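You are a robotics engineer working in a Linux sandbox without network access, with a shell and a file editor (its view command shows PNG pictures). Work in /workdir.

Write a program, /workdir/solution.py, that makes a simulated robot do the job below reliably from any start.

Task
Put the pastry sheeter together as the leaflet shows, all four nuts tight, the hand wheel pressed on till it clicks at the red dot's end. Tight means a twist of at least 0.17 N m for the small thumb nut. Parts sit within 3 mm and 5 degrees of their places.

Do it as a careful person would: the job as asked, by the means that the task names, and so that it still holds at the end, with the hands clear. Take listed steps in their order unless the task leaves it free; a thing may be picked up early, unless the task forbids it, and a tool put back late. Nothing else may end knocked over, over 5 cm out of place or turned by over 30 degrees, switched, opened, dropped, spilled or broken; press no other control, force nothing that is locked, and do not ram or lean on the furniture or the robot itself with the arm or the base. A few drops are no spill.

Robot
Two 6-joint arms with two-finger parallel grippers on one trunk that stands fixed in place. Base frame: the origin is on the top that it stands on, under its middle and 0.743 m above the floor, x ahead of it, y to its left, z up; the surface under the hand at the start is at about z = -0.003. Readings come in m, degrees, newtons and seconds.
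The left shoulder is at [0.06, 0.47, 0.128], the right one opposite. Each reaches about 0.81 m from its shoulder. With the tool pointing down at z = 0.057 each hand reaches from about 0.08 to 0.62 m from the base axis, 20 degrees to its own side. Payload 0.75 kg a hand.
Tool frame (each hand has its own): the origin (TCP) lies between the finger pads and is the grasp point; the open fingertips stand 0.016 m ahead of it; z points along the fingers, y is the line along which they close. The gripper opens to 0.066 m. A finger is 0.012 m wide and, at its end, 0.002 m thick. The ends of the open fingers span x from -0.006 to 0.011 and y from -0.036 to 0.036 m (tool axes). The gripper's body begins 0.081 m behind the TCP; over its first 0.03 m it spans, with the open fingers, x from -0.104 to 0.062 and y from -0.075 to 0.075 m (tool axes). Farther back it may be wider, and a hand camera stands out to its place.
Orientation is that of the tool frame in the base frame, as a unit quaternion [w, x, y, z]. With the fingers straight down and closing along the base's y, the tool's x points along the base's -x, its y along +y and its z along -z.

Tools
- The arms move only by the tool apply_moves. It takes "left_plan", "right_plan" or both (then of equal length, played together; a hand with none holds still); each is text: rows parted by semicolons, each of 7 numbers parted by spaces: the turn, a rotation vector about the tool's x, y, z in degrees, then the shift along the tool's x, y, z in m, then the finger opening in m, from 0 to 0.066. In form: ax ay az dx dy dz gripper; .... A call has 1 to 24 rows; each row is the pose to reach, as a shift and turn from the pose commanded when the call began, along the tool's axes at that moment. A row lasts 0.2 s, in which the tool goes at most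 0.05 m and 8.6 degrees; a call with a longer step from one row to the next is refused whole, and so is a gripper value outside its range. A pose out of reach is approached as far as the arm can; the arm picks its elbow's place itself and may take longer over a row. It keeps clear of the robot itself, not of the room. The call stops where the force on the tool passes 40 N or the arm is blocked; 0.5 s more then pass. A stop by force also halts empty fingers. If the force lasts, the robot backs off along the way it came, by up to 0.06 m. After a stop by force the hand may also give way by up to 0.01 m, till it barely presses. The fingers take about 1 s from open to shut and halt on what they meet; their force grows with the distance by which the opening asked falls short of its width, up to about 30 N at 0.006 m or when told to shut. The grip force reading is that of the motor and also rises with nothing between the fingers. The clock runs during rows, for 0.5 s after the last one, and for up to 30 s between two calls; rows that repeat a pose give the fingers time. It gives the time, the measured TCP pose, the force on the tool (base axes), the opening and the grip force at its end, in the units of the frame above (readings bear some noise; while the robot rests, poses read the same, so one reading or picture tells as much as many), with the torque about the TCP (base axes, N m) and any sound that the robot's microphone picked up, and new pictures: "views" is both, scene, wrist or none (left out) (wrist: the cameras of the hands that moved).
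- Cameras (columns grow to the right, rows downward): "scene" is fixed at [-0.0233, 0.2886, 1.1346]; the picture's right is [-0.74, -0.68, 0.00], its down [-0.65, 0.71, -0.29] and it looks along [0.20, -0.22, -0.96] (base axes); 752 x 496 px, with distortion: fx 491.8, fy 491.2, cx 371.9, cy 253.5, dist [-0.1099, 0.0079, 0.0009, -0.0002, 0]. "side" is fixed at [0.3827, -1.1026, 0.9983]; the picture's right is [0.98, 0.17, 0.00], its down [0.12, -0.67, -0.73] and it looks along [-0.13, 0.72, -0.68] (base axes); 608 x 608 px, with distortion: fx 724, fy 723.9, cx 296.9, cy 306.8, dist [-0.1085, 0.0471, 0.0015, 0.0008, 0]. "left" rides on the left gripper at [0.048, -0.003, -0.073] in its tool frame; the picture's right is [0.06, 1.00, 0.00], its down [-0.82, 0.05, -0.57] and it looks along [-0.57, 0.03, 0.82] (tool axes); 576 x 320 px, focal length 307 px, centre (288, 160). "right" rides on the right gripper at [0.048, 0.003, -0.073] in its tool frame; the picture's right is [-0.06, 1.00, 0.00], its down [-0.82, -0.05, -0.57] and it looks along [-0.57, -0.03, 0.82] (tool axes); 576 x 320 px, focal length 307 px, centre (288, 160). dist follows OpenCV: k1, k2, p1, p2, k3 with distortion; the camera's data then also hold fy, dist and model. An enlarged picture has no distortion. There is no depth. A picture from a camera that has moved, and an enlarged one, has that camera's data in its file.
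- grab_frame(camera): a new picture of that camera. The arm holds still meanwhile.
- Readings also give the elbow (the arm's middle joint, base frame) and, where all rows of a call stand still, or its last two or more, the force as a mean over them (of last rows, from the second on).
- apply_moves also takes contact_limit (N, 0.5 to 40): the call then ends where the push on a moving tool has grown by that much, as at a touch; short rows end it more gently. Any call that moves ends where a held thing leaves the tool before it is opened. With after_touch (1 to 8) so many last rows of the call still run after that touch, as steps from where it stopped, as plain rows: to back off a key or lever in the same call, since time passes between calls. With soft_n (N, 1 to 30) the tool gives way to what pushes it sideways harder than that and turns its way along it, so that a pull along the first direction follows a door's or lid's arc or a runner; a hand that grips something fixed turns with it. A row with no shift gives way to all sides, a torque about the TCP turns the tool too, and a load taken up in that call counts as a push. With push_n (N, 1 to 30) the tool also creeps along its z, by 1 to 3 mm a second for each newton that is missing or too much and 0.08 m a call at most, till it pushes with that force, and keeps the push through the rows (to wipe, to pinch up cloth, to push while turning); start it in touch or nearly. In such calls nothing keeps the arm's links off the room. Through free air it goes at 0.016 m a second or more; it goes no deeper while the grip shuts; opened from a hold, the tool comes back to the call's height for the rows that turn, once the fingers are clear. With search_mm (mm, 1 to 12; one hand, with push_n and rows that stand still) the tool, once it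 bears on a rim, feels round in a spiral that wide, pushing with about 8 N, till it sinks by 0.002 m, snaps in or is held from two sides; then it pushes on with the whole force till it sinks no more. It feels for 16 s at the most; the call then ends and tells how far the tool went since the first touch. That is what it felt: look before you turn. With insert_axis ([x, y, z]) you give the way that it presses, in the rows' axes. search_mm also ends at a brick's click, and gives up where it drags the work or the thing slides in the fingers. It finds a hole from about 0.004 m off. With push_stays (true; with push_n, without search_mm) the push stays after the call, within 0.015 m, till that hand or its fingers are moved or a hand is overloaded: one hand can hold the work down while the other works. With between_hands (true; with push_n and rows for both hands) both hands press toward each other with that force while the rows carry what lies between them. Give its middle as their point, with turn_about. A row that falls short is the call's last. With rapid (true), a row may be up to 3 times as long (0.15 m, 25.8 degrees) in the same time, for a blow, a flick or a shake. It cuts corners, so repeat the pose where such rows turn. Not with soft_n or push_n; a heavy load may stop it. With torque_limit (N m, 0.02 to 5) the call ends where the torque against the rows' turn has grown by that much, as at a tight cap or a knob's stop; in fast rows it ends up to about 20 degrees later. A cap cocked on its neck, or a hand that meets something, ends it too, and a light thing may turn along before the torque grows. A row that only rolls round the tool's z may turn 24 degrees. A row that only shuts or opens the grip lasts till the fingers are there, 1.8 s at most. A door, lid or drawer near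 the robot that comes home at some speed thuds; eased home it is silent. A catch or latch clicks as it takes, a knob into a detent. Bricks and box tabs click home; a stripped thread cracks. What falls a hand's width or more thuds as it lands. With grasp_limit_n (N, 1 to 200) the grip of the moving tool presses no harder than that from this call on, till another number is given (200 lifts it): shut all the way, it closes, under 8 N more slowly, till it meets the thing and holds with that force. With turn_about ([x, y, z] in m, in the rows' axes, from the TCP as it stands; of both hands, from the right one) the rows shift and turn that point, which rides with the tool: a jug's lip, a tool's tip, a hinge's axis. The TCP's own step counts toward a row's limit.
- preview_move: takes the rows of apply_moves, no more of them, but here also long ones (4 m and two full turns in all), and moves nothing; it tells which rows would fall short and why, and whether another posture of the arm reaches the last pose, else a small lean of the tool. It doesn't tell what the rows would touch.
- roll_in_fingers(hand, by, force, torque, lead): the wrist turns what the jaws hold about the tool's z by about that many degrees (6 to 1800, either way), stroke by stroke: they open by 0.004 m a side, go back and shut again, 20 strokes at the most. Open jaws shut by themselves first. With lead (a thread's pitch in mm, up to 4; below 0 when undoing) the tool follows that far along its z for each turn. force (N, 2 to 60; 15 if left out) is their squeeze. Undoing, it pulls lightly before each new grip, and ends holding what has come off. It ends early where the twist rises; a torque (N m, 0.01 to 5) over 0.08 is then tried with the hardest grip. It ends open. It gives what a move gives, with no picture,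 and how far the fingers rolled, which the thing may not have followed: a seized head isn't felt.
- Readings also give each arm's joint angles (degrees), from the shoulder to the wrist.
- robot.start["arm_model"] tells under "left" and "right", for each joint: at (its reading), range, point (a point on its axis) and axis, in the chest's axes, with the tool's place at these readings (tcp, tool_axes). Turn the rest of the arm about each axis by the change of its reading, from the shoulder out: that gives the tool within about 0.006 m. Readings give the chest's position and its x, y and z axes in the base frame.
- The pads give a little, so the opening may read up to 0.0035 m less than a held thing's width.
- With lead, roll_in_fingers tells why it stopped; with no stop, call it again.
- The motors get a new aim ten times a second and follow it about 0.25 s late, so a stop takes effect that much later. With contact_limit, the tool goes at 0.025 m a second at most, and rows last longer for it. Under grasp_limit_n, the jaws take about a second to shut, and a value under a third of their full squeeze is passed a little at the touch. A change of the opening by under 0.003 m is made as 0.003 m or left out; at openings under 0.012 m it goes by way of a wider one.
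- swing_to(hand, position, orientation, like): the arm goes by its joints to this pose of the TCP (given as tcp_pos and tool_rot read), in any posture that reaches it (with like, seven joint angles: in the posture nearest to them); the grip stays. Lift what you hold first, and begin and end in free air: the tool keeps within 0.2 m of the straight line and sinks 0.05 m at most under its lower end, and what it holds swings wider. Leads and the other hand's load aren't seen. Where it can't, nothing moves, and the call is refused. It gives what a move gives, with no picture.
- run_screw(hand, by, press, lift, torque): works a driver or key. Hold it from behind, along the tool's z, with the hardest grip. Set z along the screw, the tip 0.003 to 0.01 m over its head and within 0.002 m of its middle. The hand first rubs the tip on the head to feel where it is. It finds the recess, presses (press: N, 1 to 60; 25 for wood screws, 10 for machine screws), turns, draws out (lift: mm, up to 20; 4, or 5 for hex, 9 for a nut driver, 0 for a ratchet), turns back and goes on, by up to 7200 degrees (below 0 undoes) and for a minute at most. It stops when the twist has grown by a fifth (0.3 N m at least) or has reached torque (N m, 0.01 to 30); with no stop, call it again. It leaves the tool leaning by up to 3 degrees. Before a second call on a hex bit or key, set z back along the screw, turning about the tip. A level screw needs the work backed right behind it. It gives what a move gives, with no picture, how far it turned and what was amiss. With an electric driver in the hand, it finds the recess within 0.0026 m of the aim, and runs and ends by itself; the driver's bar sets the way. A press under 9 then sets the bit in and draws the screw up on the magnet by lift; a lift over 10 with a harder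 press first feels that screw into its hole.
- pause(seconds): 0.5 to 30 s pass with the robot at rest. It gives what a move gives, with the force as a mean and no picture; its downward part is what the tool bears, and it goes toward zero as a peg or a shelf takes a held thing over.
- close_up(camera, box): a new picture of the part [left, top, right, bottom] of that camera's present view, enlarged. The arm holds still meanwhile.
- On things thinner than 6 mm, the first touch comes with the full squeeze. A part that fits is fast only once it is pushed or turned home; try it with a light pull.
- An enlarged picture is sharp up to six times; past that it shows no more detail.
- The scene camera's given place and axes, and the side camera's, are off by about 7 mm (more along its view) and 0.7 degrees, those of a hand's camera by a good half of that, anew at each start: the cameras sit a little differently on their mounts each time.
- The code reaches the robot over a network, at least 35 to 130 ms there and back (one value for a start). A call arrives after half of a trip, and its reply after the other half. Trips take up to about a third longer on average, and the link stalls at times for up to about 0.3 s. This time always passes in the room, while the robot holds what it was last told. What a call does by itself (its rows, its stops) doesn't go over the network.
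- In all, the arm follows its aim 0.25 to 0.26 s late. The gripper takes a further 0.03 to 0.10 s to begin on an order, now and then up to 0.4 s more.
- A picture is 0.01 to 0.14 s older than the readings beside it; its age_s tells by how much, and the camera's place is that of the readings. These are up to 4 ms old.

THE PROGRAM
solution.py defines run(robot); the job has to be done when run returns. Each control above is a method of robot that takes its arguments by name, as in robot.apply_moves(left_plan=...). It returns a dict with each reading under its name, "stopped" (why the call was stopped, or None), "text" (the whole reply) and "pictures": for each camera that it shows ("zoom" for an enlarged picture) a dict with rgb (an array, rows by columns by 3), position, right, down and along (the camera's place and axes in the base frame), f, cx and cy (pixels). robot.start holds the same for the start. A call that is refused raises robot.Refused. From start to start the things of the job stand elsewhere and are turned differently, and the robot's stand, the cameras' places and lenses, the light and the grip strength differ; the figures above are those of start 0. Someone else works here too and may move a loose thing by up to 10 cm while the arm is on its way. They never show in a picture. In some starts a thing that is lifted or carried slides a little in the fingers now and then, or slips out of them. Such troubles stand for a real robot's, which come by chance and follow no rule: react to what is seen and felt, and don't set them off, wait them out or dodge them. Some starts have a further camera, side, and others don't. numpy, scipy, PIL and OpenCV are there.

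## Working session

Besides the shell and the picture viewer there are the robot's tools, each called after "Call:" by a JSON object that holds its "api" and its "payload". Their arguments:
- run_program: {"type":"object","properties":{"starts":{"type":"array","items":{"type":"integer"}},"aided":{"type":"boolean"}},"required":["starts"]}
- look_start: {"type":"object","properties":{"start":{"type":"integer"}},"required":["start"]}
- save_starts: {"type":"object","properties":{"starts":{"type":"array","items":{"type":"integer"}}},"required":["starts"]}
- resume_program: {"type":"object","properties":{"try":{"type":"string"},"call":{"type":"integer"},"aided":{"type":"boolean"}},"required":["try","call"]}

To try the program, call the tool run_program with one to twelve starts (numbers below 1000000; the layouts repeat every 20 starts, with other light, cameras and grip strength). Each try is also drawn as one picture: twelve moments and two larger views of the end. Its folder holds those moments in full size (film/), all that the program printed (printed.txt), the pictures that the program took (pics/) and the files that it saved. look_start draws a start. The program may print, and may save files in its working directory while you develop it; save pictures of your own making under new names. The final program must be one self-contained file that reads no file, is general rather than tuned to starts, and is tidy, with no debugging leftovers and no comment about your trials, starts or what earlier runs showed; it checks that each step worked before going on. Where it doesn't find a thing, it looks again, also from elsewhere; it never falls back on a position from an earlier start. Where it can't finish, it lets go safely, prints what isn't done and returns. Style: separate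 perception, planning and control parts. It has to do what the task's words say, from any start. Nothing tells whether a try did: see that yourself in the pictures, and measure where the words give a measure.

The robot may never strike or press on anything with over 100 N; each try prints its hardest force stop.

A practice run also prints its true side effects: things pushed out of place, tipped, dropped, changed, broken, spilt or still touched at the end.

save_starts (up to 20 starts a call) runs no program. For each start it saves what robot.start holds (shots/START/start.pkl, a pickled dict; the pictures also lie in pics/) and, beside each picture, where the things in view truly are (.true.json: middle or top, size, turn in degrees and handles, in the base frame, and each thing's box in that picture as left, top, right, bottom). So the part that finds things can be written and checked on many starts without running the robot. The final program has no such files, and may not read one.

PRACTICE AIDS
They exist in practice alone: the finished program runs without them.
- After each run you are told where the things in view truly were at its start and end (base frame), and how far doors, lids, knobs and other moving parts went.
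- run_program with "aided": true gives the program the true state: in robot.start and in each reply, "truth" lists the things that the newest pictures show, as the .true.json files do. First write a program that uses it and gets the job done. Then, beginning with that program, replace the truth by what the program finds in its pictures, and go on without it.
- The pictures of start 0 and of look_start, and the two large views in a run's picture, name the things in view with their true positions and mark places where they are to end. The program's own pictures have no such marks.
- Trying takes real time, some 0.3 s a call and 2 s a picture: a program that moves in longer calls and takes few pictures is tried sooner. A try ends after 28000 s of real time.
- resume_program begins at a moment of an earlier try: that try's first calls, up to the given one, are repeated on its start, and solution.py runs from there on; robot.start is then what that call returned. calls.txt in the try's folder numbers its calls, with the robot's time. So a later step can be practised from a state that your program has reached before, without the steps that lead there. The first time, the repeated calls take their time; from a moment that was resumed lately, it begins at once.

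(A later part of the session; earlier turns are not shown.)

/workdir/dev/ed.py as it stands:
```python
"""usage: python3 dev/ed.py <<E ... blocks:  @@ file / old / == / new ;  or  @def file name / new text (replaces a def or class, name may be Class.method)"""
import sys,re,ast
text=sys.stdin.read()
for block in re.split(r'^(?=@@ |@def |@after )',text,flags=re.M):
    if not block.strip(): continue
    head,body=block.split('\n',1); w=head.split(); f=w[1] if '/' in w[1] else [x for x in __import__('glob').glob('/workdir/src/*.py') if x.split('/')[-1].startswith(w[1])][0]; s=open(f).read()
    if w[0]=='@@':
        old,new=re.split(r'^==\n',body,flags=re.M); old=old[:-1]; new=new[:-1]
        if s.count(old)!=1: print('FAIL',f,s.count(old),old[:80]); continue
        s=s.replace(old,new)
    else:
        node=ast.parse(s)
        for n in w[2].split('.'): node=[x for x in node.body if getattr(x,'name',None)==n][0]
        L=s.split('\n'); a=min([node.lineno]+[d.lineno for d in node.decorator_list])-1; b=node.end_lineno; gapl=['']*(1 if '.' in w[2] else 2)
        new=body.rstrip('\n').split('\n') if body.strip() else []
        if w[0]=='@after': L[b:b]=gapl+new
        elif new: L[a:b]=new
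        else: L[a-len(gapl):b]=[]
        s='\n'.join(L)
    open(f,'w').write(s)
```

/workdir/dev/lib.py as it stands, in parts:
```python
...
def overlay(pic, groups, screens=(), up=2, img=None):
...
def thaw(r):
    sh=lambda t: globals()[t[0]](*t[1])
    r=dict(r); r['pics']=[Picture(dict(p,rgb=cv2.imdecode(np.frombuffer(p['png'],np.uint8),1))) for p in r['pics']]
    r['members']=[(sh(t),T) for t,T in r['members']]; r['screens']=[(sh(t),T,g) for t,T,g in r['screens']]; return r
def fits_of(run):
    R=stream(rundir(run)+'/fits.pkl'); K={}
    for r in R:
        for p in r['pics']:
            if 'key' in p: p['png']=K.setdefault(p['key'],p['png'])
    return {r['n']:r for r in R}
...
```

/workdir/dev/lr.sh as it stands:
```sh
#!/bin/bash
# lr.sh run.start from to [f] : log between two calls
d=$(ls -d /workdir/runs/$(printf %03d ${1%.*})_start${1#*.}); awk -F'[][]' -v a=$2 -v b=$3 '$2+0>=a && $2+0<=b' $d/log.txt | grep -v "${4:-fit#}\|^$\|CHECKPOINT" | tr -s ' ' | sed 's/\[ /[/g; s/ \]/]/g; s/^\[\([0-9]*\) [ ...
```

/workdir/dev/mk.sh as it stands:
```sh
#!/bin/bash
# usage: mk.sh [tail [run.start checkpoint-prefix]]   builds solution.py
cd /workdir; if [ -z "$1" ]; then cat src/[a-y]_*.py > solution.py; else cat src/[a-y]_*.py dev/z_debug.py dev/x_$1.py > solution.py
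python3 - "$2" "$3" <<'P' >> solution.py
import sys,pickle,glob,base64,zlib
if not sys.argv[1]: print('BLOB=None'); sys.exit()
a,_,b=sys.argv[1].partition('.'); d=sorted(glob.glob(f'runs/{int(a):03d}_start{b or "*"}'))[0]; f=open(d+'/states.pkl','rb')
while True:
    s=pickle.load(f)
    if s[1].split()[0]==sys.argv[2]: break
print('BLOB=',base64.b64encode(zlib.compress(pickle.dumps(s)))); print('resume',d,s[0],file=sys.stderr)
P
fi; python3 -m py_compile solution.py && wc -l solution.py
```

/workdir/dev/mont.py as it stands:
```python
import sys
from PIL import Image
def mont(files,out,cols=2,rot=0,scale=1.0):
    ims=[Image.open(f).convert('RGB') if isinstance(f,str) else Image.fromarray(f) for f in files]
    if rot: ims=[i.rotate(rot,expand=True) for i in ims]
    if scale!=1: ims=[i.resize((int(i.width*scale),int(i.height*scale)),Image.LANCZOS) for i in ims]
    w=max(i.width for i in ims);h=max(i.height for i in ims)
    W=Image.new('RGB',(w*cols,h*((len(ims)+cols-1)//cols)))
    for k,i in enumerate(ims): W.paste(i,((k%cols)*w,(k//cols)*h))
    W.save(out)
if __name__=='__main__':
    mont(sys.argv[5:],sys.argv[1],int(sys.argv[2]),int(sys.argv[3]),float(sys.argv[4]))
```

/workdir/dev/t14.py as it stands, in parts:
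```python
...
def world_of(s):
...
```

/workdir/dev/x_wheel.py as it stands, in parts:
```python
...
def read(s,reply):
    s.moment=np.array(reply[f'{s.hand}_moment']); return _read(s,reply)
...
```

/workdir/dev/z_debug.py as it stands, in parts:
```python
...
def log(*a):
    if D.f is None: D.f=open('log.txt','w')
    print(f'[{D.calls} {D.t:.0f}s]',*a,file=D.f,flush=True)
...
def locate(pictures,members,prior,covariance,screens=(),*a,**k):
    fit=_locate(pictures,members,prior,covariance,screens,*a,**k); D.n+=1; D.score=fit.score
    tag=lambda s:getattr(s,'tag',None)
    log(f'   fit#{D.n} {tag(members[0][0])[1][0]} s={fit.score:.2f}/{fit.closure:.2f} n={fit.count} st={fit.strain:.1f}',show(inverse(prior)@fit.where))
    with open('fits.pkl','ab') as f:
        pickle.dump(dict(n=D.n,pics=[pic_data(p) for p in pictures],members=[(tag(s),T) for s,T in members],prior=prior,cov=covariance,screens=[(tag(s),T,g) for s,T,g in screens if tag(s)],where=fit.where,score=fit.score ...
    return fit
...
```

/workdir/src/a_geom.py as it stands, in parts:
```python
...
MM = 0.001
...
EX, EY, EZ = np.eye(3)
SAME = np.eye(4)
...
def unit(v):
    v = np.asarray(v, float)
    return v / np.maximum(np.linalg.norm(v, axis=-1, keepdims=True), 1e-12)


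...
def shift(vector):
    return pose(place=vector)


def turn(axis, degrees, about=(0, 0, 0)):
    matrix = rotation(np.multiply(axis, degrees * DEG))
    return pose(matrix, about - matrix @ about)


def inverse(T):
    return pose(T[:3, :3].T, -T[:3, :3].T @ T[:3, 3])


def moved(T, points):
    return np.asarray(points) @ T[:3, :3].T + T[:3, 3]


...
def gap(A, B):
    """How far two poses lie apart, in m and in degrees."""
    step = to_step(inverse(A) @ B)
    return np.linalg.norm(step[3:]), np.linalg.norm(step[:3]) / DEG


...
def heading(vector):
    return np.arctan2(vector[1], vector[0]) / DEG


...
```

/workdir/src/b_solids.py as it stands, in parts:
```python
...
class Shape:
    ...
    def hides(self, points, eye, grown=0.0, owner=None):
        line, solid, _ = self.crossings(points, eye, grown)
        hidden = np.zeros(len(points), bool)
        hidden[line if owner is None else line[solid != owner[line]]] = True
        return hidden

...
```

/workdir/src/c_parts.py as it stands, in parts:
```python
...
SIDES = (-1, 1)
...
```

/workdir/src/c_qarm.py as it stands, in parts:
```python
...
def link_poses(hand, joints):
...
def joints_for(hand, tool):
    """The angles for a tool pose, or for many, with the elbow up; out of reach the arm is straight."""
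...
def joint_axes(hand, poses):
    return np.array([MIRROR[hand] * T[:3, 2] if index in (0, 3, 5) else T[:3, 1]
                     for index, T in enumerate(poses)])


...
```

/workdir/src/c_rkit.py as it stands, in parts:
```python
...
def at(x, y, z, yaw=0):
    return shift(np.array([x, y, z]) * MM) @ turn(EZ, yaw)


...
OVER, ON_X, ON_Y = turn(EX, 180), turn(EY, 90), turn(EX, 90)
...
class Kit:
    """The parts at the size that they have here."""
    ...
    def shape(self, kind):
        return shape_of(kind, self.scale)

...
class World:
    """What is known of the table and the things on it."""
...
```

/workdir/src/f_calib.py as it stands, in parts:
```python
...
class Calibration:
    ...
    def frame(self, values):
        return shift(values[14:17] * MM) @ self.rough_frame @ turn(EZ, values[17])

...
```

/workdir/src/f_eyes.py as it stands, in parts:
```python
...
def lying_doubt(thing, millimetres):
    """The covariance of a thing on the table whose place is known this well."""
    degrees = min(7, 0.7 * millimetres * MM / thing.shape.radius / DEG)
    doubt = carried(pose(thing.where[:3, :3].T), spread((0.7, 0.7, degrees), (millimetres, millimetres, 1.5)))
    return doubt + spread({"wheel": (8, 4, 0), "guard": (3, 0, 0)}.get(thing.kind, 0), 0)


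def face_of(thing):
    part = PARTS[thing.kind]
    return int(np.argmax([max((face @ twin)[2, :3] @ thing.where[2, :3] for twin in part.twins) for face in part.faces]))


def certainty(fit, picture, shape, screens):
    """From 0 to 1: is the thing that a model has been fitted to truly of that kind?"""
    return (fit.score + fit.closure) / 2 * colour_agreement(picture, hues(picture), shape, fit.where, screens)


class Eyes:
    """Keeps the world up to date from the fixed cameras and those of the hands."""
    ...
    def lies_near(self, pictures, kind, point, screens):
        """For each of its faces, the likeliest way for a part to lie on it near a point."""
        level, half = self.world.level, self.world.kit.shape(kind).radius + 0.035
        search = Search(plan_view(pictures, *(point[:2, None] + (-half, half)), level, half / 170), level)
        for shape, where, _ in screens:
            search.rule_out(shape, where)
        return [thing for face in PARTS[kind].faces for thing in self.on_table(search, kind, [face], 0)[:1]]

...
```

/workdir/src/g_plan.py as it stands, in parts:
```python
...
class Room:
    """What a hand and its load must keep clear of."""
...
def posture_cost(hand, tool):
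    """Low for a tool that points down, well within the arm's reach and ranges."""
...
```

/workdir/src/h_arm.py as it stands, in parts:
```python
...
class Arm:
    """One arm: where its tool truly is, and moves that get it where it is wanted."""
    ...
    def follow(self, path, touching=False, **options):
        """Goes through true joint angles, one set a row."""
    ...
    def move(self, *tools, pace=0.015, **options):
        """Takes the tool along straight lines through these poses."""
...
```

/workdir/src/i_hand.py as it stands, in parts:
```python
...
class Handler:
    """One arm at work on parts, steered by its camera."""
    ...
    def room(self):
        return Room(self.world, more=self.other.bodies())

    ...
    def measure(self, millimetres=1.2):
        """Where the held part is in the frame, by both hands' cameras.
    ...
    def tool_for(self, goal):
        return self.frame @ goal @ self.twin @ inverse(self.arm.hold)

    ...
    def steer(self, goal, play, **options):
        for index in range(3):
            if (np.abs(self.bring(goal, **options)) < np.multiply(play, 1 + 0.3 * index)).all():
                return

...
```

```bash
cd /workdir; dev/lr.sh 49.33 1755 1900 | head -90
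```

```text
1755 z=49 err [.6 -.6 -.3 -.1 1.8 .3] F [6 6 -1] slip [-.1 .3 -2.6] 
1758 z=49 err [.1 -.1 .1 -.2 -.1 .9] F [-6 -4 0] slip [-.4 .5 -3] 
1761 z=49 err [-.1 0 .2 -.3 -.3 .9] F [-6 -4 0] slip [-.5 .6 -3.1] 
1764 z=49 err [-.2 -.1 -.3 2.4 -2.2 -1.4] F [7 5 0] slip [-.5 .6 -3.2] 
1767 z=49 err [-.2 -.3 -.6 2 -1.5 -1.3] F [5 3 -1] slip [-.6 .5 -3.2] 
1770 z=49 err [-.4 0 -0 1.1 -1.5 -1.4] F [-5 -4 0] slip [-.6 .6 -3.5] 
1770 push [-1 .62 -.23] give [.47 .04 .05 .11 .21 -0]
1773 P 2 tool [-.7 -.2 -0] aim [-8 11 23] F [9 2 -0] wheel [-0 -.2 -.3 1.5 -1.8 -1.4]
1773 Q [1.15, -1.85, -.68, .03, 1.21, .18] [2.23, .49, 2.09, .12, 1.94, -.08]
1776 P 4 tool [-.7 -.3 -.4] aim [-14 20 9] F [0 -4 1] wheel [-.6 .2 -.3 1.3 -1.8 -1.6]
1776 Q [2.07, -.59, -.45, .54, .65, .17] [2.14, .37, -.06, .55, -.09, .05]
1779 P 6 tool [-.9 .3 -.3] aim [-26 25 2] F [9 -0 3] wheel [-.6 .5 -.1 1 -1.4 -1.6]
1779 Q [3.01, -.73, 1.12, .92, .68, -.52] [3.55, 2.37, 2.89, .44, 1.88, .08]
1780 > apply_moves heard: snap
1782 P 8 tool [-2.5 -.3 .1] aim [-32 34 19] F [18 0 -1] wheel [1.1 -1 -1.8 .3 -.5 -.5]
1782 Q [3.94, -2.02, .59, 1.06, 1.28, -.26] [6.46, .52, 3.37, 1.0, 3.36, -.1]
1785 after [.6 -.8 -1.5 .8 -1 .3]
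1787 SEATED wheel [0 0 0 0 0 0] s=.53 ok=1 
1787 END []
```

```bash
cd /workdir && python3 dev/ed.py <<'E'
@def i Handler.click_on
    def click_on(self, seat):
        """Presses the wheel home. It is held off its middle, so the push slants toward the bore lest it jam."""
        arm, first = self.arm, self.tool_for(seat)
        for newtons in (24, 30, 30):
            if arm.clicks or gap(self.tool_for(seat), first)[1] > 9:
                return
            self.steer(seat @ at(1, 0, 0), (30, 1.5, 1.5, 2, 1.2, 1.2), pace=0.002, touching=True)
            aside = unit(moved(inverse(self.frame @ seat) @ arm.tool, 0.6 * FINGERTIP) * (0, 1, 1))
            arm.press(-self.frame[:3, 0], -newtons * self.frame[:3, :3] @ (EX + 0.65 * aside), 15 * MM)
            self.measure(2.5)
@def h Arm.press
    def press(self, direction, force, farthest):
        """Presses on in a direction ever harder, till there is a click, this force or this much way; then eases off."""
        start, excess = self.tool, yielding(self.hand, self.joints, force)
        for share in np.linspace(0, 1, 13)[1:]:
            gone = (self.tool - start)[:3, 3] @ direction
            if self.clicks or gone > farthest or np.linalg.norm(self.force) > 34:
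                break
            if self.follow([joints_for(self.hand, shift((gone + MM) * direction) @ start) + share * excess], True):
                break
        self.follow([self.joints], True)
@after c_q gravity_torques
def yielding(hand, joints, force):
    """By how much the joints must be over-commanded for the tool to push with this force."""
    poses = link_poses(hand, joints)
    levers = poses[-1][:3, 3] - [T[:3, 3] for T in poses]
    return SOFTNESS * (np.cross(levers, force) * joint_axes(hand, poses)).sum(1)
@@ c_q
FINGERTIP = 
==
SOFTNESS = np.array([0.7, 0.2, 0.25, 0.8, 1.2, 3])      # degrees for each N m
FINGERTIP = 
@@ i
        arm.press(-EZ, newtons, give + 9 * MM)
==
        arm.move(shift(-6 * MM * EZ) @ arm.tool, pace=0.002, touching=True)
        arm.press(-EZ, -newtons * EZ, give + 3 * MM)
E
tail -32 src/c_qarm.py | head -12; dev/mk.sh go 44.33 18
```

```text
    centres = np.array([moved(T, centre) for T, (_, centre) in zip(poses, MASSES)])
    levers = [masses[index:] @ (centres[index:] - T[:3, 3]) for index, T in enumerate(poses)]
    return (np.cross(levers, -9.81 * EZ) * joint_axes(hand, poses)).sum(1)


def yielding(hand, joints, force):
    """By how much the joints must be over-commanded for the tool to push with this force."""
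    poses = link_poses(hand, joints)
    levers = poses[-1][:3, 3] - [T[:3, 3] for T in poses]
    return SOFTNESS * (np.cross(levers, force) * joint_axes(hand, poses)).sum(1)


3180 solution.pyresume runs/044_start33 1694
```

Call:
{"api": "resume_program", "payload": {"try": "044_start33", "call": 1694, "aided": true}}

```text
start 33: the program ran to its end; ended at 2689 s after 101 calls; force stops 0; side effects: none; picture: runs/050_start33/film.png
truly, at the start (base frame, m): sheeter frame middle [0.338, -0.029, 0.069], turned 9.0 degrees; flour pan middle [0.44, 0.35, 0.007], turned -138.0 degrees; brass bearing middle [0.116, 0.098, 0.01], turned -113.0 degrees; brass bearing middle [0.157, -0.251, 0.01], turned -158.0 degrees; blue gap block middle [0.053, -0.313, 0.021], turned -108.0 degrees; blue gap block middle [0.212, -0.199, 0.021], turned 89.0 degrees; black bearing middle [0.433, -0.47, 0.013], turned -124.0 degrees; black bearing middle [0.163, -0.315, 0.013], turned -111.0 degrees; steel drive roller middle [0.153, 0.261, 0.026], turned 164.0 degrees; white upper roller middle [0.226, 0.252, 0.026], turned 164.0 degrees; clamp bar middle [0.083, -0.055, 0.005], turned -179.0 degrees; feed board middle [0.471, 0.167, 0.027], turned 148.0 degrees; clamp bar middle [0.393, -0.239, 0.005], turned -150.0 degrees; feed board middle [0.615, 0.232, 0.027], turned -76.0 degrees; finger guard middle [0.169, -0.008, 0.025], turned -104.0 degrees; small thumb nut middle [0.219, -0.31, 0.009], turned -137.0 degrees
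truly, at the end (base frame, m): sheeter frame middle [0.338, -0.029, 0.069], turned 9.0 degrees; flour pan middle [0.339, -0.028, 0.022], turned 9.0 degrees; brass bearing middle [0.429, -0.015, 0.042], turned 9.0 degrees; brass bearing middle [0.248, -0.043, 0.042], turned 9.0 degrees; blue gap block middle [0.248, -0.043, 0.072], turned -171.0 degrees; blue gap block middle [0.428, -0.015, 0.072], turned -171.0 degrees; black bearing middle [0.428, -0.015, 0.106], turned -171.0 degrees; black bearing middle [0.248, -0.043, 0.106], turned -171.0 degrees; steel drive roller middle [0.348, -0.028, 0.051], turned 99.0 degrees; white upper roller middle [0.339, -0.029, 0.093], turned -81.0 degrees; clamp bar middle [0.249, -0.043, 0.126], turned -171.0 degrees; feed board middle [0.331, 0.023, 0.042], turned 9.0 degrees; clamp bar middle [0.429, -0.015, 0.126], turned -171.0 degrees; feed board middle [0.347, -0.08, 0.042], turned -171.0 degrees; finger guard middle [0.343, -0.062, 0.1], turned 9.0 degrees; small thumb nut middle [0.244, -0.015, 0.14], turned 149.0 degrees
The sheeter is put together.
```

```bash
cd /workdir; dev/lr.sh 50.33 1755 1900 | head -40; dev/lr.sh 44.33 1800 2400 | cut -c1-130 | head -70
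```

```text
1757 z=49 err [-.2 -.1 -0 -.2 .4 2.4] F [-6 -3 1] slip [-.2 1.5 -2] 
1760 z=49 err [-.7 .6 .2 -3.7 -1.5 -8.4] F [0 1 0] slip [-.2 1.6 -2.1] 
1763 z=49 err [-.3 .6 -.3 -1.6 -.5 -3.6] F [-2 -1 -2] slip [-.3 1.6 -2.2] 
1766 z=49 err [.1 -.4 .2 -.5 -.2 1.6] F [0 0 -3] slip [-.3 1.6 -2.4] 
1769 z=49 err [-.2 .2 -.1 -.2 -.1 -.8] F [-6 -4 -2] slip [-.3 1.6 -2.4] 
1772 z=49 err [.6 -.3 -.9 1.7 -.3 -1.1] F [6 4 0] slip [.3 .7 -1] 
1775 z=49 err [-.7 -.1 -.1 1.7 -1.2 -.7] F [7 4 -1] slip [.1 .9 -1.5] 
1781 > apply_moves heard: snap
1782 PRESSED right -1N clicks 1 F [-1 -2 -1]
1786 SEATED wheel [0 0 0 0 0 0] s=.58 ok=1 
1791 END []
1800 SETBACK the wheel is not in its place
1817 IDENT wheel [238 -395] NO
1823 IDENT wheel [222 -397] NO
1831 IDENT wheel [491 -23] NO
1837 IDENT wheel [461 -45] NO
1843 IDENT wheel [489 -33] NO
1851 IDENT wheel [483 -32] NO
1867 IDENT wheel [237 -415] NO
1873 IDENT wheel [461 -64] NO
1892 IDENT wheel [242 -414] face 1 [242 -414] 
1892 PLAN pick up: wheel right lean 17 drop 0 span 0 at [.24 -.41 .04] .5s
1895 SETBACK the wheel is not where it was
1938 IDENT wheel [475 -26] NO
1954 PLAN None .0s
1996 IDENT wheel [474 -29] face 8 [472 -31] 
1996 PLAN pick up: wheel left lean 45 drop 0 span 0 at [.48 -.03 .03] 1.1s
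2006 SETBACK the wheel is not where it was
2027 IDENT wheel [465 -67] NO
2035 IDENT wheel [489 -38] NO
2041 IDENT wheel [477 -8] NO
2073 IDENT wheel [-100 -44] NO
2088 PLAN None .0s
2106 IDENT wheel [487 -66] NO
2114 IDENT wheel [476 -24] face 8 [472 -32] 
2114 PLAN pick up: wheel left lean 60 drop 0 span 0 at [.48 -.03 .03] 1.7s
2134 SETBACK the hand does not get to the wheel
2137 PLAN pick up: wheel right lean 30 drop 0 span 0 at [.48 -.03 .03] 1.9s
2157 SETBACK the hand does not get to the wheel
2160 PLAN pick up: wheel left lean 45 drop 0 span 0 at [.48 -.03 .03] 1.9s
2180 SETBACK the hand does not get to the wheel
2183 PLAN pick up: wheel right lean 30 drop 0 span 0 at [.48 -.03 .03] 2.4s
2206 PICKED wheel w=11.8/12.3 off [-1.2 5.6 -.6 -3.2 -.5 1.4]
2206 PLAN take over: wheel left lean 57 drop 0 span 0 at [.24 -.1 .2] 1.6s
2231 SETBACK the fingers did not close on the wheel as they should
2233 PLAN take over: wheel left lean 57 drop 0 span 0 at [.16 0 .14] 1.6s
2253 SETBACK the fingers did not close on the wheel as they should
2255 PLAN take over: wheel left lean 57 drop 0 span 0 at [.32 -.1 .2] 1.5s
2279 SETBACK the hand does not get to the wheel
2281 PLAN take over: wheel left lean 57 drop 0 span 0 at [.16 -0 .2] 1.5s
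2303 SETBACK the fingers did not close on the wheel as they should
2303 CRASH Traceback (most recent call last):
```

```bash
cd /workdir && cat dev/vf.py; python3 dev/vf.py 44.33: 1545 1572 1574 1583; cat src/e_find.py
```

```text
"""vf.py run n[p|r] ... : montage of fits (p: prior, r: raw) -> dev/m.png"""
exec(open('/workdir/dev/lib.py').read())
ims=[]
for a in sys.argv[1:]:
    if ':' in a: F=fits_of(a[:-1]); continue
    r=thaw(F[int(a.rstrip('prw'))]); p=r['pics'][-1 if 'w' in a else 0]
    im=np.ascontiguousarray(overlay(p,[] if 'r' in a else [(r['members'],r['prior' if 'p' in a else 'where'])],r['screens'])[::-1,::-1])
    if im.shape[1]!=1152: im=cv2.resize(im,None,fx=640/im.shape[0],fy=640/im.shape[0],interpolation=cv2.INTER_AREA)
    cv2.putText(im,f"{a} {r['score']:.2f}",(8,34),0,1.1,(255,255,0),2); ims.append(im)
n=len(ims); mont(ims,'/workdir/dev/m.png',1 if n==1 else 2 if n<=4 else 3,0,.85 if n==1 else .6 if n<=4 else .45)
def plan_view(pictures, xs, ys, level, grain=0.8 * MM):
    """Joins a picture and enlargements of it into one that looks straight down on
    this part of the table, with the given size of a pixel."""
    eye = pictures[0].camera[:3, 3]
    size = int((ys[1] - ys[0]) / grain), int((xs[1] - xs[0]) / grain)
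    view = dict(position=eye, right=-EY, down=-EX, along=-EZ, f=(eye[2] - level) / grain,
                cx=(ys[1] - eye[1]) / grain, cy=(xs[1] - eye[0]) / grain)
    to_rays = np.array([[0, -1, view["cy"] - 0.5], [-1, 0, view["cx"] - 0.5], [0, 0, -view["f"]]])
    joined = seen = None
    for picture in pictures:
        lens = np.c_[picture.f * np.eye(3, 2), np.r_[picture.centre - 0.5, 1]]
        warp = lens @ picture.camera[:3, :3].T @ to_rays
        layer = cv2.warpPerspective(picture.rgb, warp, size, borderMode=cv2.BORDER_REPLICATE,
                                    flags=cv2.INTER_CUBIC | cv2.WARP_INVERSE_MAP).astype(np.float32)
        inside = cv2.warpPerspective(np.ones(picture.rgb.shape[:2], np.uint8), warp, size,
                                     flags=cv2.INTER_NEAREST | cv2.WARP_INVERSE_MAP) > 0
        if joined is None:
            joined, seen = layer, inside
        elif (inside & seen).any():
            inside &= seen
            old, new = (cv2.blur((image + 8) * inside[..., None], (121, 121))[inside]
                        for image in (joined, layer))
            joined[inside] = layer[inside] * old / new
    joined[~seen] = cv2.blur(joined, (61, 61))[~seen]
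    result = Picture(dict(view, rgb=np.clip(joined, 0, 255)))
    result.seen = seen
    return result


# Colours against the table's, as logarithms of brightness, red to green and green
# to blue: the usual value, then how far it may stray.
HUE_AXES = np.array([[1 / 3, 1, 0], [1 / 3, -1, 1], [1 / 3, 0, -1]], np.float32)
COLOURS = {
    "black": ((-1.1, -0.01, -0.06), (0.35, 0.08, 0.09)),
    "steel": ((-0.05, -0.03, -0.085), (0.35, 0.06, 0.07)),
    "white": ((0.08, 0, -0.05), (0.18, 0.06, 0.07)),
    "wood": ((-0.25, 0.1, 0.13), (0.25, 0.07, 0.1)),
    "brass": ((-0.3, 0.13, 0.42), (0.3, 0.11, 0.17)),
    "green": ((-0.25, -0.28, -0.01), (0.3, 0.11, 0.09)),
    "blue": ((-0.77, -0.3, -0.5), (0.35, 0.22, 0.2)),
    "red": ((-0.7, 0.75, 0.03), (0.35, 0.3, 0.2)),
    "brown": ((-1.0, 0.13, 0.02), (0.35, 0.1, 0.1)),
}


def hues(picture):
    """Each pixel's colour against that of the table, which fills most of a picture."""
    logs = np.log(picture.rgb + np.float32(10)) @ HUE_AXES
    some = logs[::4, ::4][picture.seen[::4, ::4]]
    return logs - np.median(some[some[:, 0] >= np.quantile(some[:, 0], 0.4)], 0)


def likeness(values, colour):
    usual, stray = COLOURS[colour]
    return np.exp(-0.5 * (((values - usual) / stray) ** 2).sum(-1))


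def silhouette(picture, shape, where, colour=None):
    mask = np.zeros(picture.rgb.shape[:2], np.uint8)
    for corners, own in zip(shape.corners, shape.colours):
        corners = moved(where, corners)
        if colour in (None, own) and moved(inverse(picture.camera), corners)[:, 2].min() > 0.01:
            cv2.fillConvexPoly(mask, cv2.convexHull(picture.pixels(corners).astype(np.int32)), 1)
    return mask


def colour_agreement(picture, shades, shape, where, screens=()):
    """From 0 to 1: has the picture the shape's main colour where the shape stands?"""
    mask = cv2.erode(silhouette(picture, shape, where, shape.colours[0]), None) > 0
    for screen, T, _ in screens:
        mask &= silhouette(picture, screen, T) == 0
    if mask.sum() < 20:
        return 0.0
    return float(likeness(np.median(shades[mask], 0), shape.colours[0]) ** 0.12)


LARGE = 0.12    # the frame and the leaflet have a greater radius than this, the parts a smaller one


class Search:
    """Looks for things in a plan view; what has been found is ruled out for the next."""

    def __init__(self, view, level):
        self.view, self.level, self.shades = view, level, hues(view)
        self.grain = (view.camera[2, 3] - level) / view.f
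        self.taken = ~view.seen

    def rule_out(self, shape, where):
        self.taken |= silhouette(self.view, shape, where) > 0

    def share_hidden(self, point):
        """How much of the table round a point could not be searched."""
        offsets = np.array(list(itertools.product(*[np.linspace(-0.1, 0.1, 9)] * 2, [0])))
        pixels = self.view.pixels(point + offsets)
        columns, rows = pixels[self.view.holds(pixels)].astype(int).T
        return 1 - np.count_nonzero(~self.taken[rows, columns]) / len(pixels)

    def share_in_view(self, shape, where):
        return self.view.holds(self.view.pixels(moved(where, shape.edges[::5, :3]))).mean()

    def presence(self, colour, cell, reach):
        """For each cell of pixels, whether there is something of this colour within so many cells."""
        shades = cv2.blur(self.shades, (3, 3))[cell // 2::cell, cell // 2::cell]
        like = likeness(shades, colour) * ~self.taken[cell // 2::cell, cell // 2::cell]
        like = cv2.dilate(like, np.ones((2 * reach + 1,) * 2, np.uint8))
        return (like > 0.08) * like ** 0.12

    def laid_at(self, shape, lie, pixel):
        middle = moved(lie, shape.middle)
        return shift(self.view.on_level(pixel, self.level + middle[2]) - middle) @ lie

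    def grounded(self, where, lie):
        """A fitted pose, slid along its sight line till it lies level on the table."""
        place = self.view.on_level(self.view.pixels(where[:3, 3]), self.level + lie[2, 3])
        return levelled(pose(where[:3, :3], place), shift(self.level * EZ) @ lie)

    def rough_poses(self, members, lies, count):
        """Slides the drawing of each way to lie over the view, piece by piece, as the
        perspective changes from one piece to the next."""
        view, shape = self.view, members[0][0]
        cell = int(np.clip(round(shape.radius / self.grain / 15), 2, 10))
        height = np.ptp(moved(lies[0], np.vstack(shape.corners))[:, 2])
        steps = int(np.clip(2 * view.f * self.grain / height, 12, 50))
        field = np.pad(view.edge_field(cell), ((0, 0), (steps, steps), (steps, steps)))
        presence = np.pad(self.presence(shape.colours[0], cell, 12 if shape.radius > LARGE else 2), steps)
        scores, ways = np.zeros(presence.shape), np.zeros(presence.shape, int)
        unsearched = presence > 0
        while unsearched.any():
            density = cv2.blur(unsearched.astype(np.float32), (2 * steps + 1,) * 2)
            density += 0.01 * cv2.blur(density, (steps | 1,) * 2)
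            column, row = cv2.minMaxLoc(density[steps:-steps, steps:-steps])[3]
            piece = np.s_[row:row + 2 * steps + 1, column:column + 2 * steps + 1]
            for way, lie in enumerate(lies):
                where = self.laid_at(shape, lie, cell * (np.array([column, row]) + 0.5))
                points, tangents, rim = visible_edges(view, members, where)
                pixels, normals = drawn(view, where, points, tangents)
                keep = thinned(pixels, normals, 2 * cell)
                worth = worth_of(normals[keep], rim[keep])
                local = slide(field, cell, steps, pixels[keep], normals[keep], worth)
                local *= presence[piece] * self.share_in_view(shape, where)
                ways[piece][local > scores[piece]] = way
                scores[piece] = np.maximum(scores[piece], local)
            unsearched[piece] = False
        for _ in range(count):
            _, score, _, peak = cv2.minMaxLoc(scores)
            if score > 0:
                cv2.circle(scores, peak, 4, 0, -1)
                yield self.laid_at(shape, lies[ways[peak[::-1]]], cell * (np.array(peak) - steps + 0.5))

    def find(self, members, lies, count=1):
        """The fits of a model that lies on the table in one of the given ways, best first."""
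        shape, fits = members[0][0], []
        reaches, covers = ((12, 6, 3, 2), members[1:]) if shape.radius > LARGE else ((6, 4, 3, 2), [])
        for where in self.rough_poses(members, lies, 5 + 5 * count):
            doubt = carried(pose(where[:3, :3].T), spread((1, 1, 5), 4)) + depth_doubt(self.view, where)
            fit = fit_edges([self.view], members, where, doubt, reaches=reaches)
            covered = silhouette(self.view, shape, fit.where) > 0
            if covered.any() and self.taken[covered].mean() < 0.5:
                fit.score *= colour_agreement(self.view, self.shades, shape, fit.where,
                                              [(cover, fit.where @ T, 0.0) for cover, T in covers])
                fit.score *= self.share_in_view(shape, fit.where)
                fits.append(fit)
        kept = []
        for fit in sorted(fits, key=lambda fit: -fit.score):
            pixel = self.view.pixels(moved(fit.where, shape.middle))
            if all(np.linalg.norm(pixel - other) * self.grain > 0.6 * shape.radius for _, other in kept):
                kept.append((fit, pixel))
        return [fit for fit, _ in kept]

    def find_with_size(self, kind, lies):
        """Finds a thing of unknown size; gives the score, the size and the pose.

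        A model that fits above or below the table is too small or too large by as much."""
        fits = [(fit, size) for size in (0.94, 1.0, 1.06)
                for fit in self.find([(shape_of(kind, size), SAME)], lies, 0)]
        if not fits:
            return 0.0, None, None
        fit, size = max(fits, key=lambda entry: entry[0].score)
        eye = self.view.camera[:3, 3]
        growth = (eye[2] - self.level) / (eye[2] - fit.where[2, 3])
        place = eye + growth * (fit.where[:3, 3] - eye)
        return fit.score, round(size * growth, 3), shift(place) @ turn(EZ, heading(fit.where[:3, 0]))
```

View /workdir/dev/m.png

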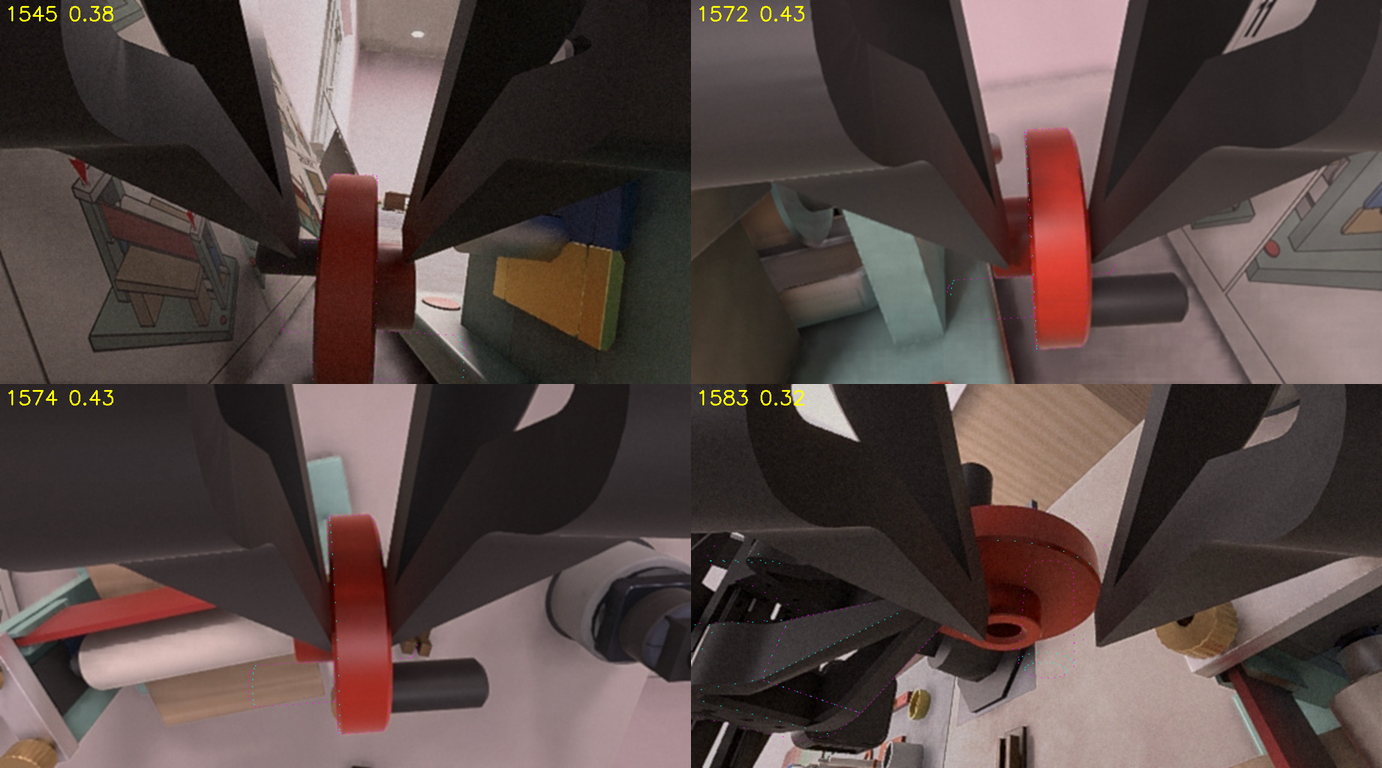

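```bash
cd /workdir && python3 dev/ed.py <<'E'
@@ c_r
[turn(EY, -60) @ T for T in rolls[::2]] + [OVER]
==
[turn(EY, -60) @ T for T in rolls[::2]] + rolls
E
cat dev/lib.py | head -40; dev/lr.sh 44.33 1985 1996 xxx | tail -24 | cut -c1-60; dev/lr.sh 44.33 2107 2114 xxx | tail -3 | cut -c1-60;  dev/lr.sh 44.33 1824 1831 xxx | tail -3 | cut -c1-60; dev/lr.sh 44.33 1930 1938 xxx | tail -3 | cut -c1-60
```

```text
import glob, pickle, json, sys, time, os
for _f in sorted(glob.glob('/workdir/src/[a-y]_*.py')):
    exec(compile(open(_f).read(), _f, 'exec'))
from PIL import Image
sys.path.insert(0,'/workdir/dev')
from mont import mont
np.set_printoptions(precision=2, suppress=True, linewidth=170)
def overlay(pic, groups, screens=(), up=2, img=None):
    im = cv2.resize(pic.rgb, None, fx=up, fy=up, interpolation=cv2.INTER_CUBIC) if img is None else img
    for members, where in groups:
        p,t,rim = visible_edges(pic, members, where, screens)
        px,n = drawn(pic, where, p, t)
        for a,b,r in zip(px,n,rim):
            d=b[::-1]*(1,-1)*0.8
            cv2.line(im, tuple(((a*up-0.5-d)*16).astype(int)), tuple(((a*up-0.5+d)*16).astype(int)), (255,0,255) if r else (0,255,255), 1, cv2.LINE_AA, 4)
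    return im
def show(T): 
    s=to_step(T); return np.r_[s[:3]/DEG, s[3:]/MM]
def load(f): return Picture(pickle.load(open(f,'rb')))
def readlog(run):
    out=[]
    with open(f'/workdir/runs/{run}/log.pkl','rb') as f:
        while True:
            try: out.append(pickle.load(f))
            except EOFError: break
    return out
def rtcp(r,h):
    q=r[h+'_tool_rot']; return pose(Rotation.from_quat([q[1],q[2],q[3],q[0]]).as_matrix(),r[h+'_tcp_pos'])
def truth(s): return json.load(open(f'/workdir/shots/{s%20}/pics/000_scene.true.json'))['things']
def true_frame(th):
    f=[t for t in th if 'frame' in t['name']][0]
    nom={'sheeter frame':499,'flour pan':207,'steel drive roller':288.3,'white upper roller':268.3,'feed board':226.1,'finger guard':195.2}
    k=sum(sum(t['size']) for t in th if t['name'] in nom)/sum(nom[t['name']] for t in th if t['name'] in nom)*1000
    return shift([*f['centre'][:2],f['foot_top_z'][0]])@turn(EZ,f['yaw']),k
I4=np.eye(4)
def refine_shape(make,params,views,free=None,iters=4,reach=4,cov=None,verbose=True,damp=0.5):
    """views: [picture, where, k, screens]; joint fit of shape params (mm) and per-view poses"""
    from scipy.spatial import cKDTree
    names=free or list(params); cov=spread(5,10) if cov is None else cov
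    for it in range(iters):
1993 fit#1478 wheel s=.28/.16 n=110 st=1.0 [3.48 2.9 .29 -.2
1993 fit#1479 wheel s=.21/.16 n=140 st=.5 [-4.03 -.46 -.22 .
1993 fit#1480 wheel s=.30/.23 n=91 st=1.1 [5.66 3.67 .49 -.4
1993 fit#1481 wheel s=.22/.05 n=78 st=2.4 [-5.85 -1.53 1.4 .
1993 fit#1482 wheel s=.36/.26 n=108 st=1.6 [-4.31 -3.48 -1.2
1993 fit#1483 wheel s=.20/.16 n=114 st=.7 [2.56 1.46 -.67 .0
1993 fit#1484 wheel s=.51/.43 n=107 st=.3 [.25 .05 -.44 .18 
1993 fit#1485 wheel s=.43/.40 n=71 st=1.6 [-11.85 .17 -.57 -
1996 fit#1486 wheel s=.19/.12 n=112 st=.9 [-2.44 -.08 -.08 -
1996 fit#1487 wheel s=.18/.06 n=136 st=4.8 [3.12 2.8 .46 3.6
1996 fit#1488 wheel s=.29/.13 n=126 st=2.6 [6.9 -9.23 -.28 .
1996 fit#1489 wheel s=.13/.03 n=117 st=2.4 [-12.52 1.65 .34 
1996 fit#1490 wheel s=.13/.12 n=123 st=.8 [-.26 1.07 .1 -.42
1996 fit#1491 wheel s=.15/.13 n=138 st=3.9 [1.84 1.72 .18 -4
1996 fit#1492 wheel s=.45/.40 n=134 st=1.8 [6.52 -2.07 1.32 
1996 fit#1493 wheel s=.28/.20 n=180 st=2.2 [.71 2.24 .43 2.4
1996 IDENT wheel [474 -29] face 8 [472 -31] 
1996 PLAN pick up: wheel left lean 45 drop 0 span 0 at [.48 
2114 fit#1536 wheel s=.57/.68 n=33 st=2.7 [4.63 1.79 -.57 .7
2114 IDENT wheel [476 -24] face 8 [472 -32] 
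2114 PLAN pick up: wheel left lean 60 drop 0 span 0 at [.48 
1828 fit#1441 wheel s=.21/.24 n=380 st=1.0 [-.96 -2.18 .66 -
1831 fit#1442 wheel s=.48/.37 n=30 st=3.1 [1.69 -2.29 16.74 
1831 IDENT wheel [491 -23] NO
1938 fit#1476 wheel s=.51/.45 n=128 st=4.6 [-8.02 -1.35 1.66
1938 fit#1477 wheel s=.24/.09 n=138 st=4.9 [-9.74 -12.84 -.3
1938 IDENT wheel [475 -26] NO
```

```bash
cd /workdir && grep -n "def fits_of" -A22 dev/lib.py; grep -n "def " dev/lib.py | tail -8; cat > dev/t34.py <<'E'
exec(open('/workdir/dev/lib.py').read())
F=fits_of('44.33'); ims=[]
w=World(); w.level=-0.001
e=Eyes.__new__(Eyes); e.world=w
for n in (1441,1476,1484,1492,1534,1536):
    r=thaw(F[n]); p=r['pics'][0]; sh=r['members'][0][0]; w.kit=Kit(F[n]['members'][0][0][1][1]); t=time.time()
    opts=e.lies_near([p],'wheel',np.array([.478,-.03,.03]),r['screens']); out=[]
    for o in opts:
        fit=locate([p],[(o.shape,SAME)],o.where,lying_doubt(o,o.doubt),r['screens'])
        out.append((.75*fit.score+.25*fit.closure+.2*np.log(fit.count+1),face_of(o),round(heading(fit.where[:3,0])),fit.score,certainty(fit,p,o.shape,r['screens']),fit))
    out.sort(key=lambda x:-x[0]); print(n,'%.0fs'%(time.time()-t),' | '.join('%.2f f%d h%d s%.2f c%.2f'%o[:5] for o in out[:4]))
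    ims.append(cv2.resize(overlay(p,[([(sh,SAME)],o[5].where) for o in out[:1]],r['screens'],1)[::-1,::-1],None,fx=1,fy=1))
mont(ims,'/workdir/dev/m.png',3,0,.8)
E
python3 dev/t34.py
```

```text
84:def fits_of(run):
85-    R=stream(rundir(run)+'/fits.pkl'); K={}
86-    for r in R:
87-        for p in r['pics']:
88-            if 'key' in p: p['png']=K.setdefault(p['key'],p['png'])
89-    return {r['n']:r for r in R}
90-def world_from(s,w):
91-    th=lambda t:t and Thing(t[0],shape_of(*t[1][1]),t[2],t[3])
92-    w.outward,w.extent=s.get('walls') or (np.array([s['leaflet'][2][:3,0],EY,-EY]),np.array([s['leaflet'][2][:3,0]@s['leaflet'][2][:3,3]+.195,.56,.6])); w.level=s['level']; w.kit=Kit(s['scale']); w.frame=th(s['frame']); w.leaflet=th(s['leaflet'])
93-    for n in ('loose','stands','seated'): setattr(w,n,[th(t) for t in s[n]])
94-    return w
36:def refine_shape(make,params,views,free=None,iters=4,reach=4,cov=None,verbose=True,damp=0.5):
59:def survey_of(run):
63:def true_poses(th):
72:def stream(path):
78:def rundir(r):
80:def thaw(r):
84:def fits_of(run):
90:def world_from(s,w):
1441 7s 1.47 f13 h-6 s0.48 c0.46 | 1.44 f12 h-6 s0.46 c0.41 | 1.43 f9 h-5 s0.42 c0.37 | 1.43 f15 h-5 s0.44 c0.41
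1476 6s 1.48 f12 h-6 s0.48 c0.43 | 1.38 f15 h-4 s0.42 c0.36 | 1.37 f16 h-5 s0.40 c0.24 | 1.34 f10 h-4 s0.35 c0.30
1484 5s 1.48 f11 h-4 s0.50 c0.48 | 1.47 f10 h-5 s0.49 c0.47 | 1.47 f12 h-4 s0.49 c0.50 | 1.43 f17 h-4 s0.50 c0.45
1492 6s 1.59 f11 h-5 s0.57 c0.56 | 1.52 f9 h-5 s0.52 c0.48 | 1.52 f14 h-6 s0.55 c0.52 | 1.52 f13 h-6 s0.55 c0.51
1534 5s 1.31 f11 h-5 s0.32 c0.26 | 1.31 f14 h-8 s0.35 c0.28 | 1.29 f13 h-6 s0.30 c0.24 | 1.27 f12 h173 s0.27 c0.23
1536 5s 1.34 f13 h-79 s0.48 c0.20 | 1.34 f10 h-79 s0.46 c0.19 | 1.33 f11 h-80 s0.43 c0.19 | 1.27 f16 h-79 s0.36 c0.22
```

View /workdir/dev/m.png

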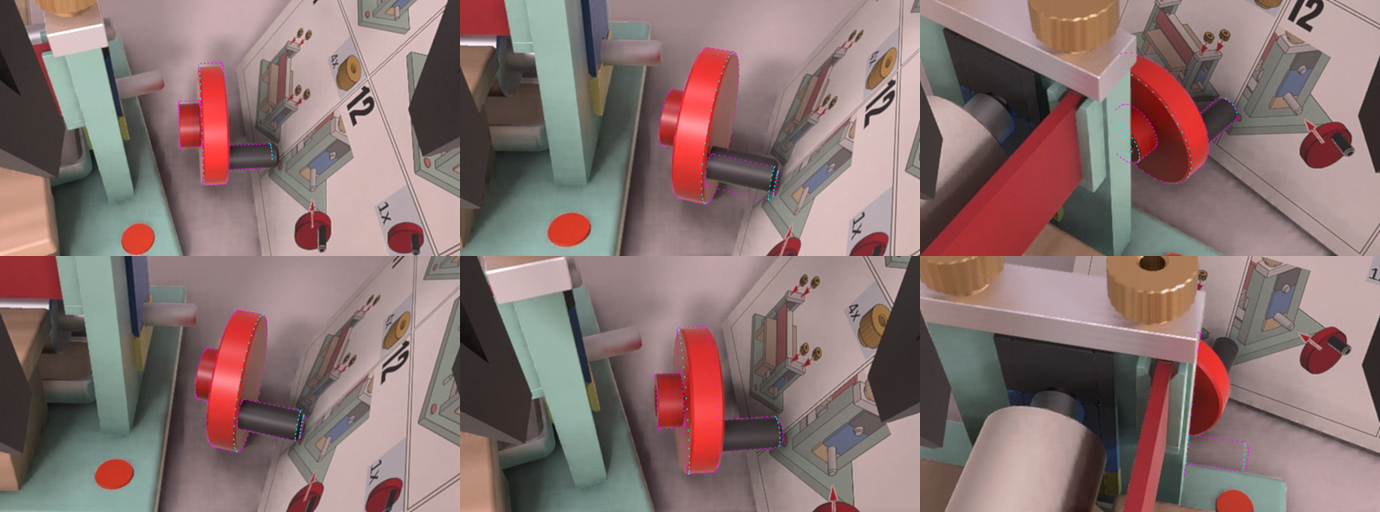

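```bash
cd /workdir && grep -n "def \|^class \|\"\"\"" src/b_solids.py | cut -c1-150; grep -n "def visible_edges" -A26 src/d_track.py
```

```text
8:class Solid:
9:    """A convex body: its corners, its bounding planes and samples of its edges.
14:    """
16:    def __init__(self, corners, edges, colour):
24:def stations(length, pitch):
29:def polyhedron(corners, colour, bevel=0.3, pitch=2.0):
45:def box(xs, ys, zs, colour, bevel=0.3, pitch=2.0):
49:def prism(xs, outline, colour, bevel=0.3, pitch=2.0):
53:def cylinder(start, end, radius, colour, bevel=0.3, pitch=2.0, taper=0.0):
54:    """With taper, the far end has a chamfer of that size."""
60:    def ring(count):
79:def circle(centre, normal, radius):
80:    """Edge samples of a hole's rim or a printed dot on a flat face."""
88:def line(start, end, normal):
89:    """Edge samples of a printed line."""
94:class Shape:
95:    """Solids and face marks given in mm, brought to m at the scale of this kit."""
97:    def __init__(self, solids, marks=(), scale=1.0):
118:    def _seams(self):
119:        """Which edge samples lie where one solid's face runs on flush into another's."""
130:    def crossings(self, points, eye, grown=0.0):
131:        """Which sight lines from points to the eye pass through which solids, and
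132:        at what share of the way they leave them."""
148:    def hides(self, points, eye, grown=0.0, owner=None):
154:    def outline(self, eye):
155:        """The edge points that an eye sees, their tangents, and which are silhouettes."""
173:    def distance(self, points):
174:        """A lower bound of each point's distance from the shape; below zero inside."""
179:    def nearest(self, points, most):
183:    def gap_to(self, other, where, most):
184:        """The distance to another shape at this pose in one's own axes, up to a limit."""
78:def visible_edges(picture, members, where, screens=()):
79-    """The edge points of a rigid group of (shape, pose in the group) that a picture
80-    shows past the screens, (shape, pose in the room); all in the group's axes."""
81-    eye = moved(inverse(where), picture.camera[:3, 3])
82-    blockers = [(shape, T, -0.05 * MM) for shape, T in members]
83-    blockers += [(shape, inverse(where) @ T, grown) for shape, T, grown in screens]
84-    found = []
85-    for index, (shape, T) in enumerate(members):
86-        points, tangents, rim = shape.outline(moved(inverse(T), eye))
87-        found.append(np.c_[moved(T, points), tangents @ T[:3, :3].T, rim, np.full(len(rim), index)])
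88-    found = np.vstack(found)
89-    found = found[picture.holds(picture.pixels(moved(where, found[:, :3])), 3)]
90-    for index, (shape, T, grown) in enumerate(blockers):
91-        back = inverse(T)
92-        hidden = shape.hides(moved(back, found[:, :3]), moved(back, eye), grown)
93-        found = found[~hidden | (found[:, 7] == index)]
94-    return found[:, :3], found[:, 3:6], found[:, 6] > 0
95-
96-
97-def drawn(picture, where, points, tangents):
98-    """Where edge points fall in a picture, and the edges' normals there."""
99-    pixels = picture.pixels(moved(where, points))
100-    along = unit(picture.pixels(moved(where, points + 0.1 * MM * tangents)) - pixels)
101-    return pixels, along[:, ::-1] * (1, -1)
102-
103-
104-def direction_bins(normals):
```

```bash
cd /workdir && python3 dev/ed.py <<'E'
@after g Room.clearance
    def share_hidden(self, point, eye):
        """How much of what lies round a point is screened from an eye."""
        points = point + 0.03 * unit(eye - point) + 0.015 * np.array(list(itertools.product(SIDES, repeat=3)))
        return np.any([shape.hides(moved(inverse(T), points), moved(inverse(T), eye)) for shape, T, _ in self.bodies], 0).mean()
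@@ k
        options = [(posture_cost(hand, T), hand, T) for hand, arm in self.arms.items() if not arm.held
==
        options = [(posture_cost(hand, T) + 5 * room.share_hidden(point, moved(T, arm.mount[:3, 3])), hand, T)
                   for hand, arm in self.arms.items() if not arm.held
E
cat > /tmp/t.py <<'E'
exec(open('/workdir/dev/t14.py').read().split('def culprit')[0])
w=world_of(3); r=Room(w); t=time.time()
p=moved(w.frame.where,(.14,0,.03))
print([r.share_hidden(p,p+moved(turn(EZ,a),(.2,0,.2))) for a in range(0,360,20)],time.time()-t)
E
python3 /tmp/t.py; python3 dev/t14.py 0 10; ls runs/04[6-9]*/moves.pkl runs/050*/moves.pkl
```

```text
[np.float64(0.5), np.float64(0.75), np.float64(0.25), np.float64(0.0), np.float64(0.0), np.float64(0.0), np.float64(0.0), np.float64(0.0), np.float64(0.0), np.float64(0.0), np.float64(0.0), np.float64(0.0), np.float64(0.0), np.float64(0.0), np.float64(0.0), np.float64(0.5), np.float64(0.75), np.float64(0.5)] 0.013384103775024414
0 whe:R45H37>10(6s)
10 nut:R15_15L0>0(5s) nut:R15_15L0>0(4s)
120 MB
runs/046_start33/moves.pkl
runs/047_start33/moves.pkl
runs/048_start33/moves.pkl
runs/049_start33/moves.pkl
runs/050_start33/moves.pkl
```

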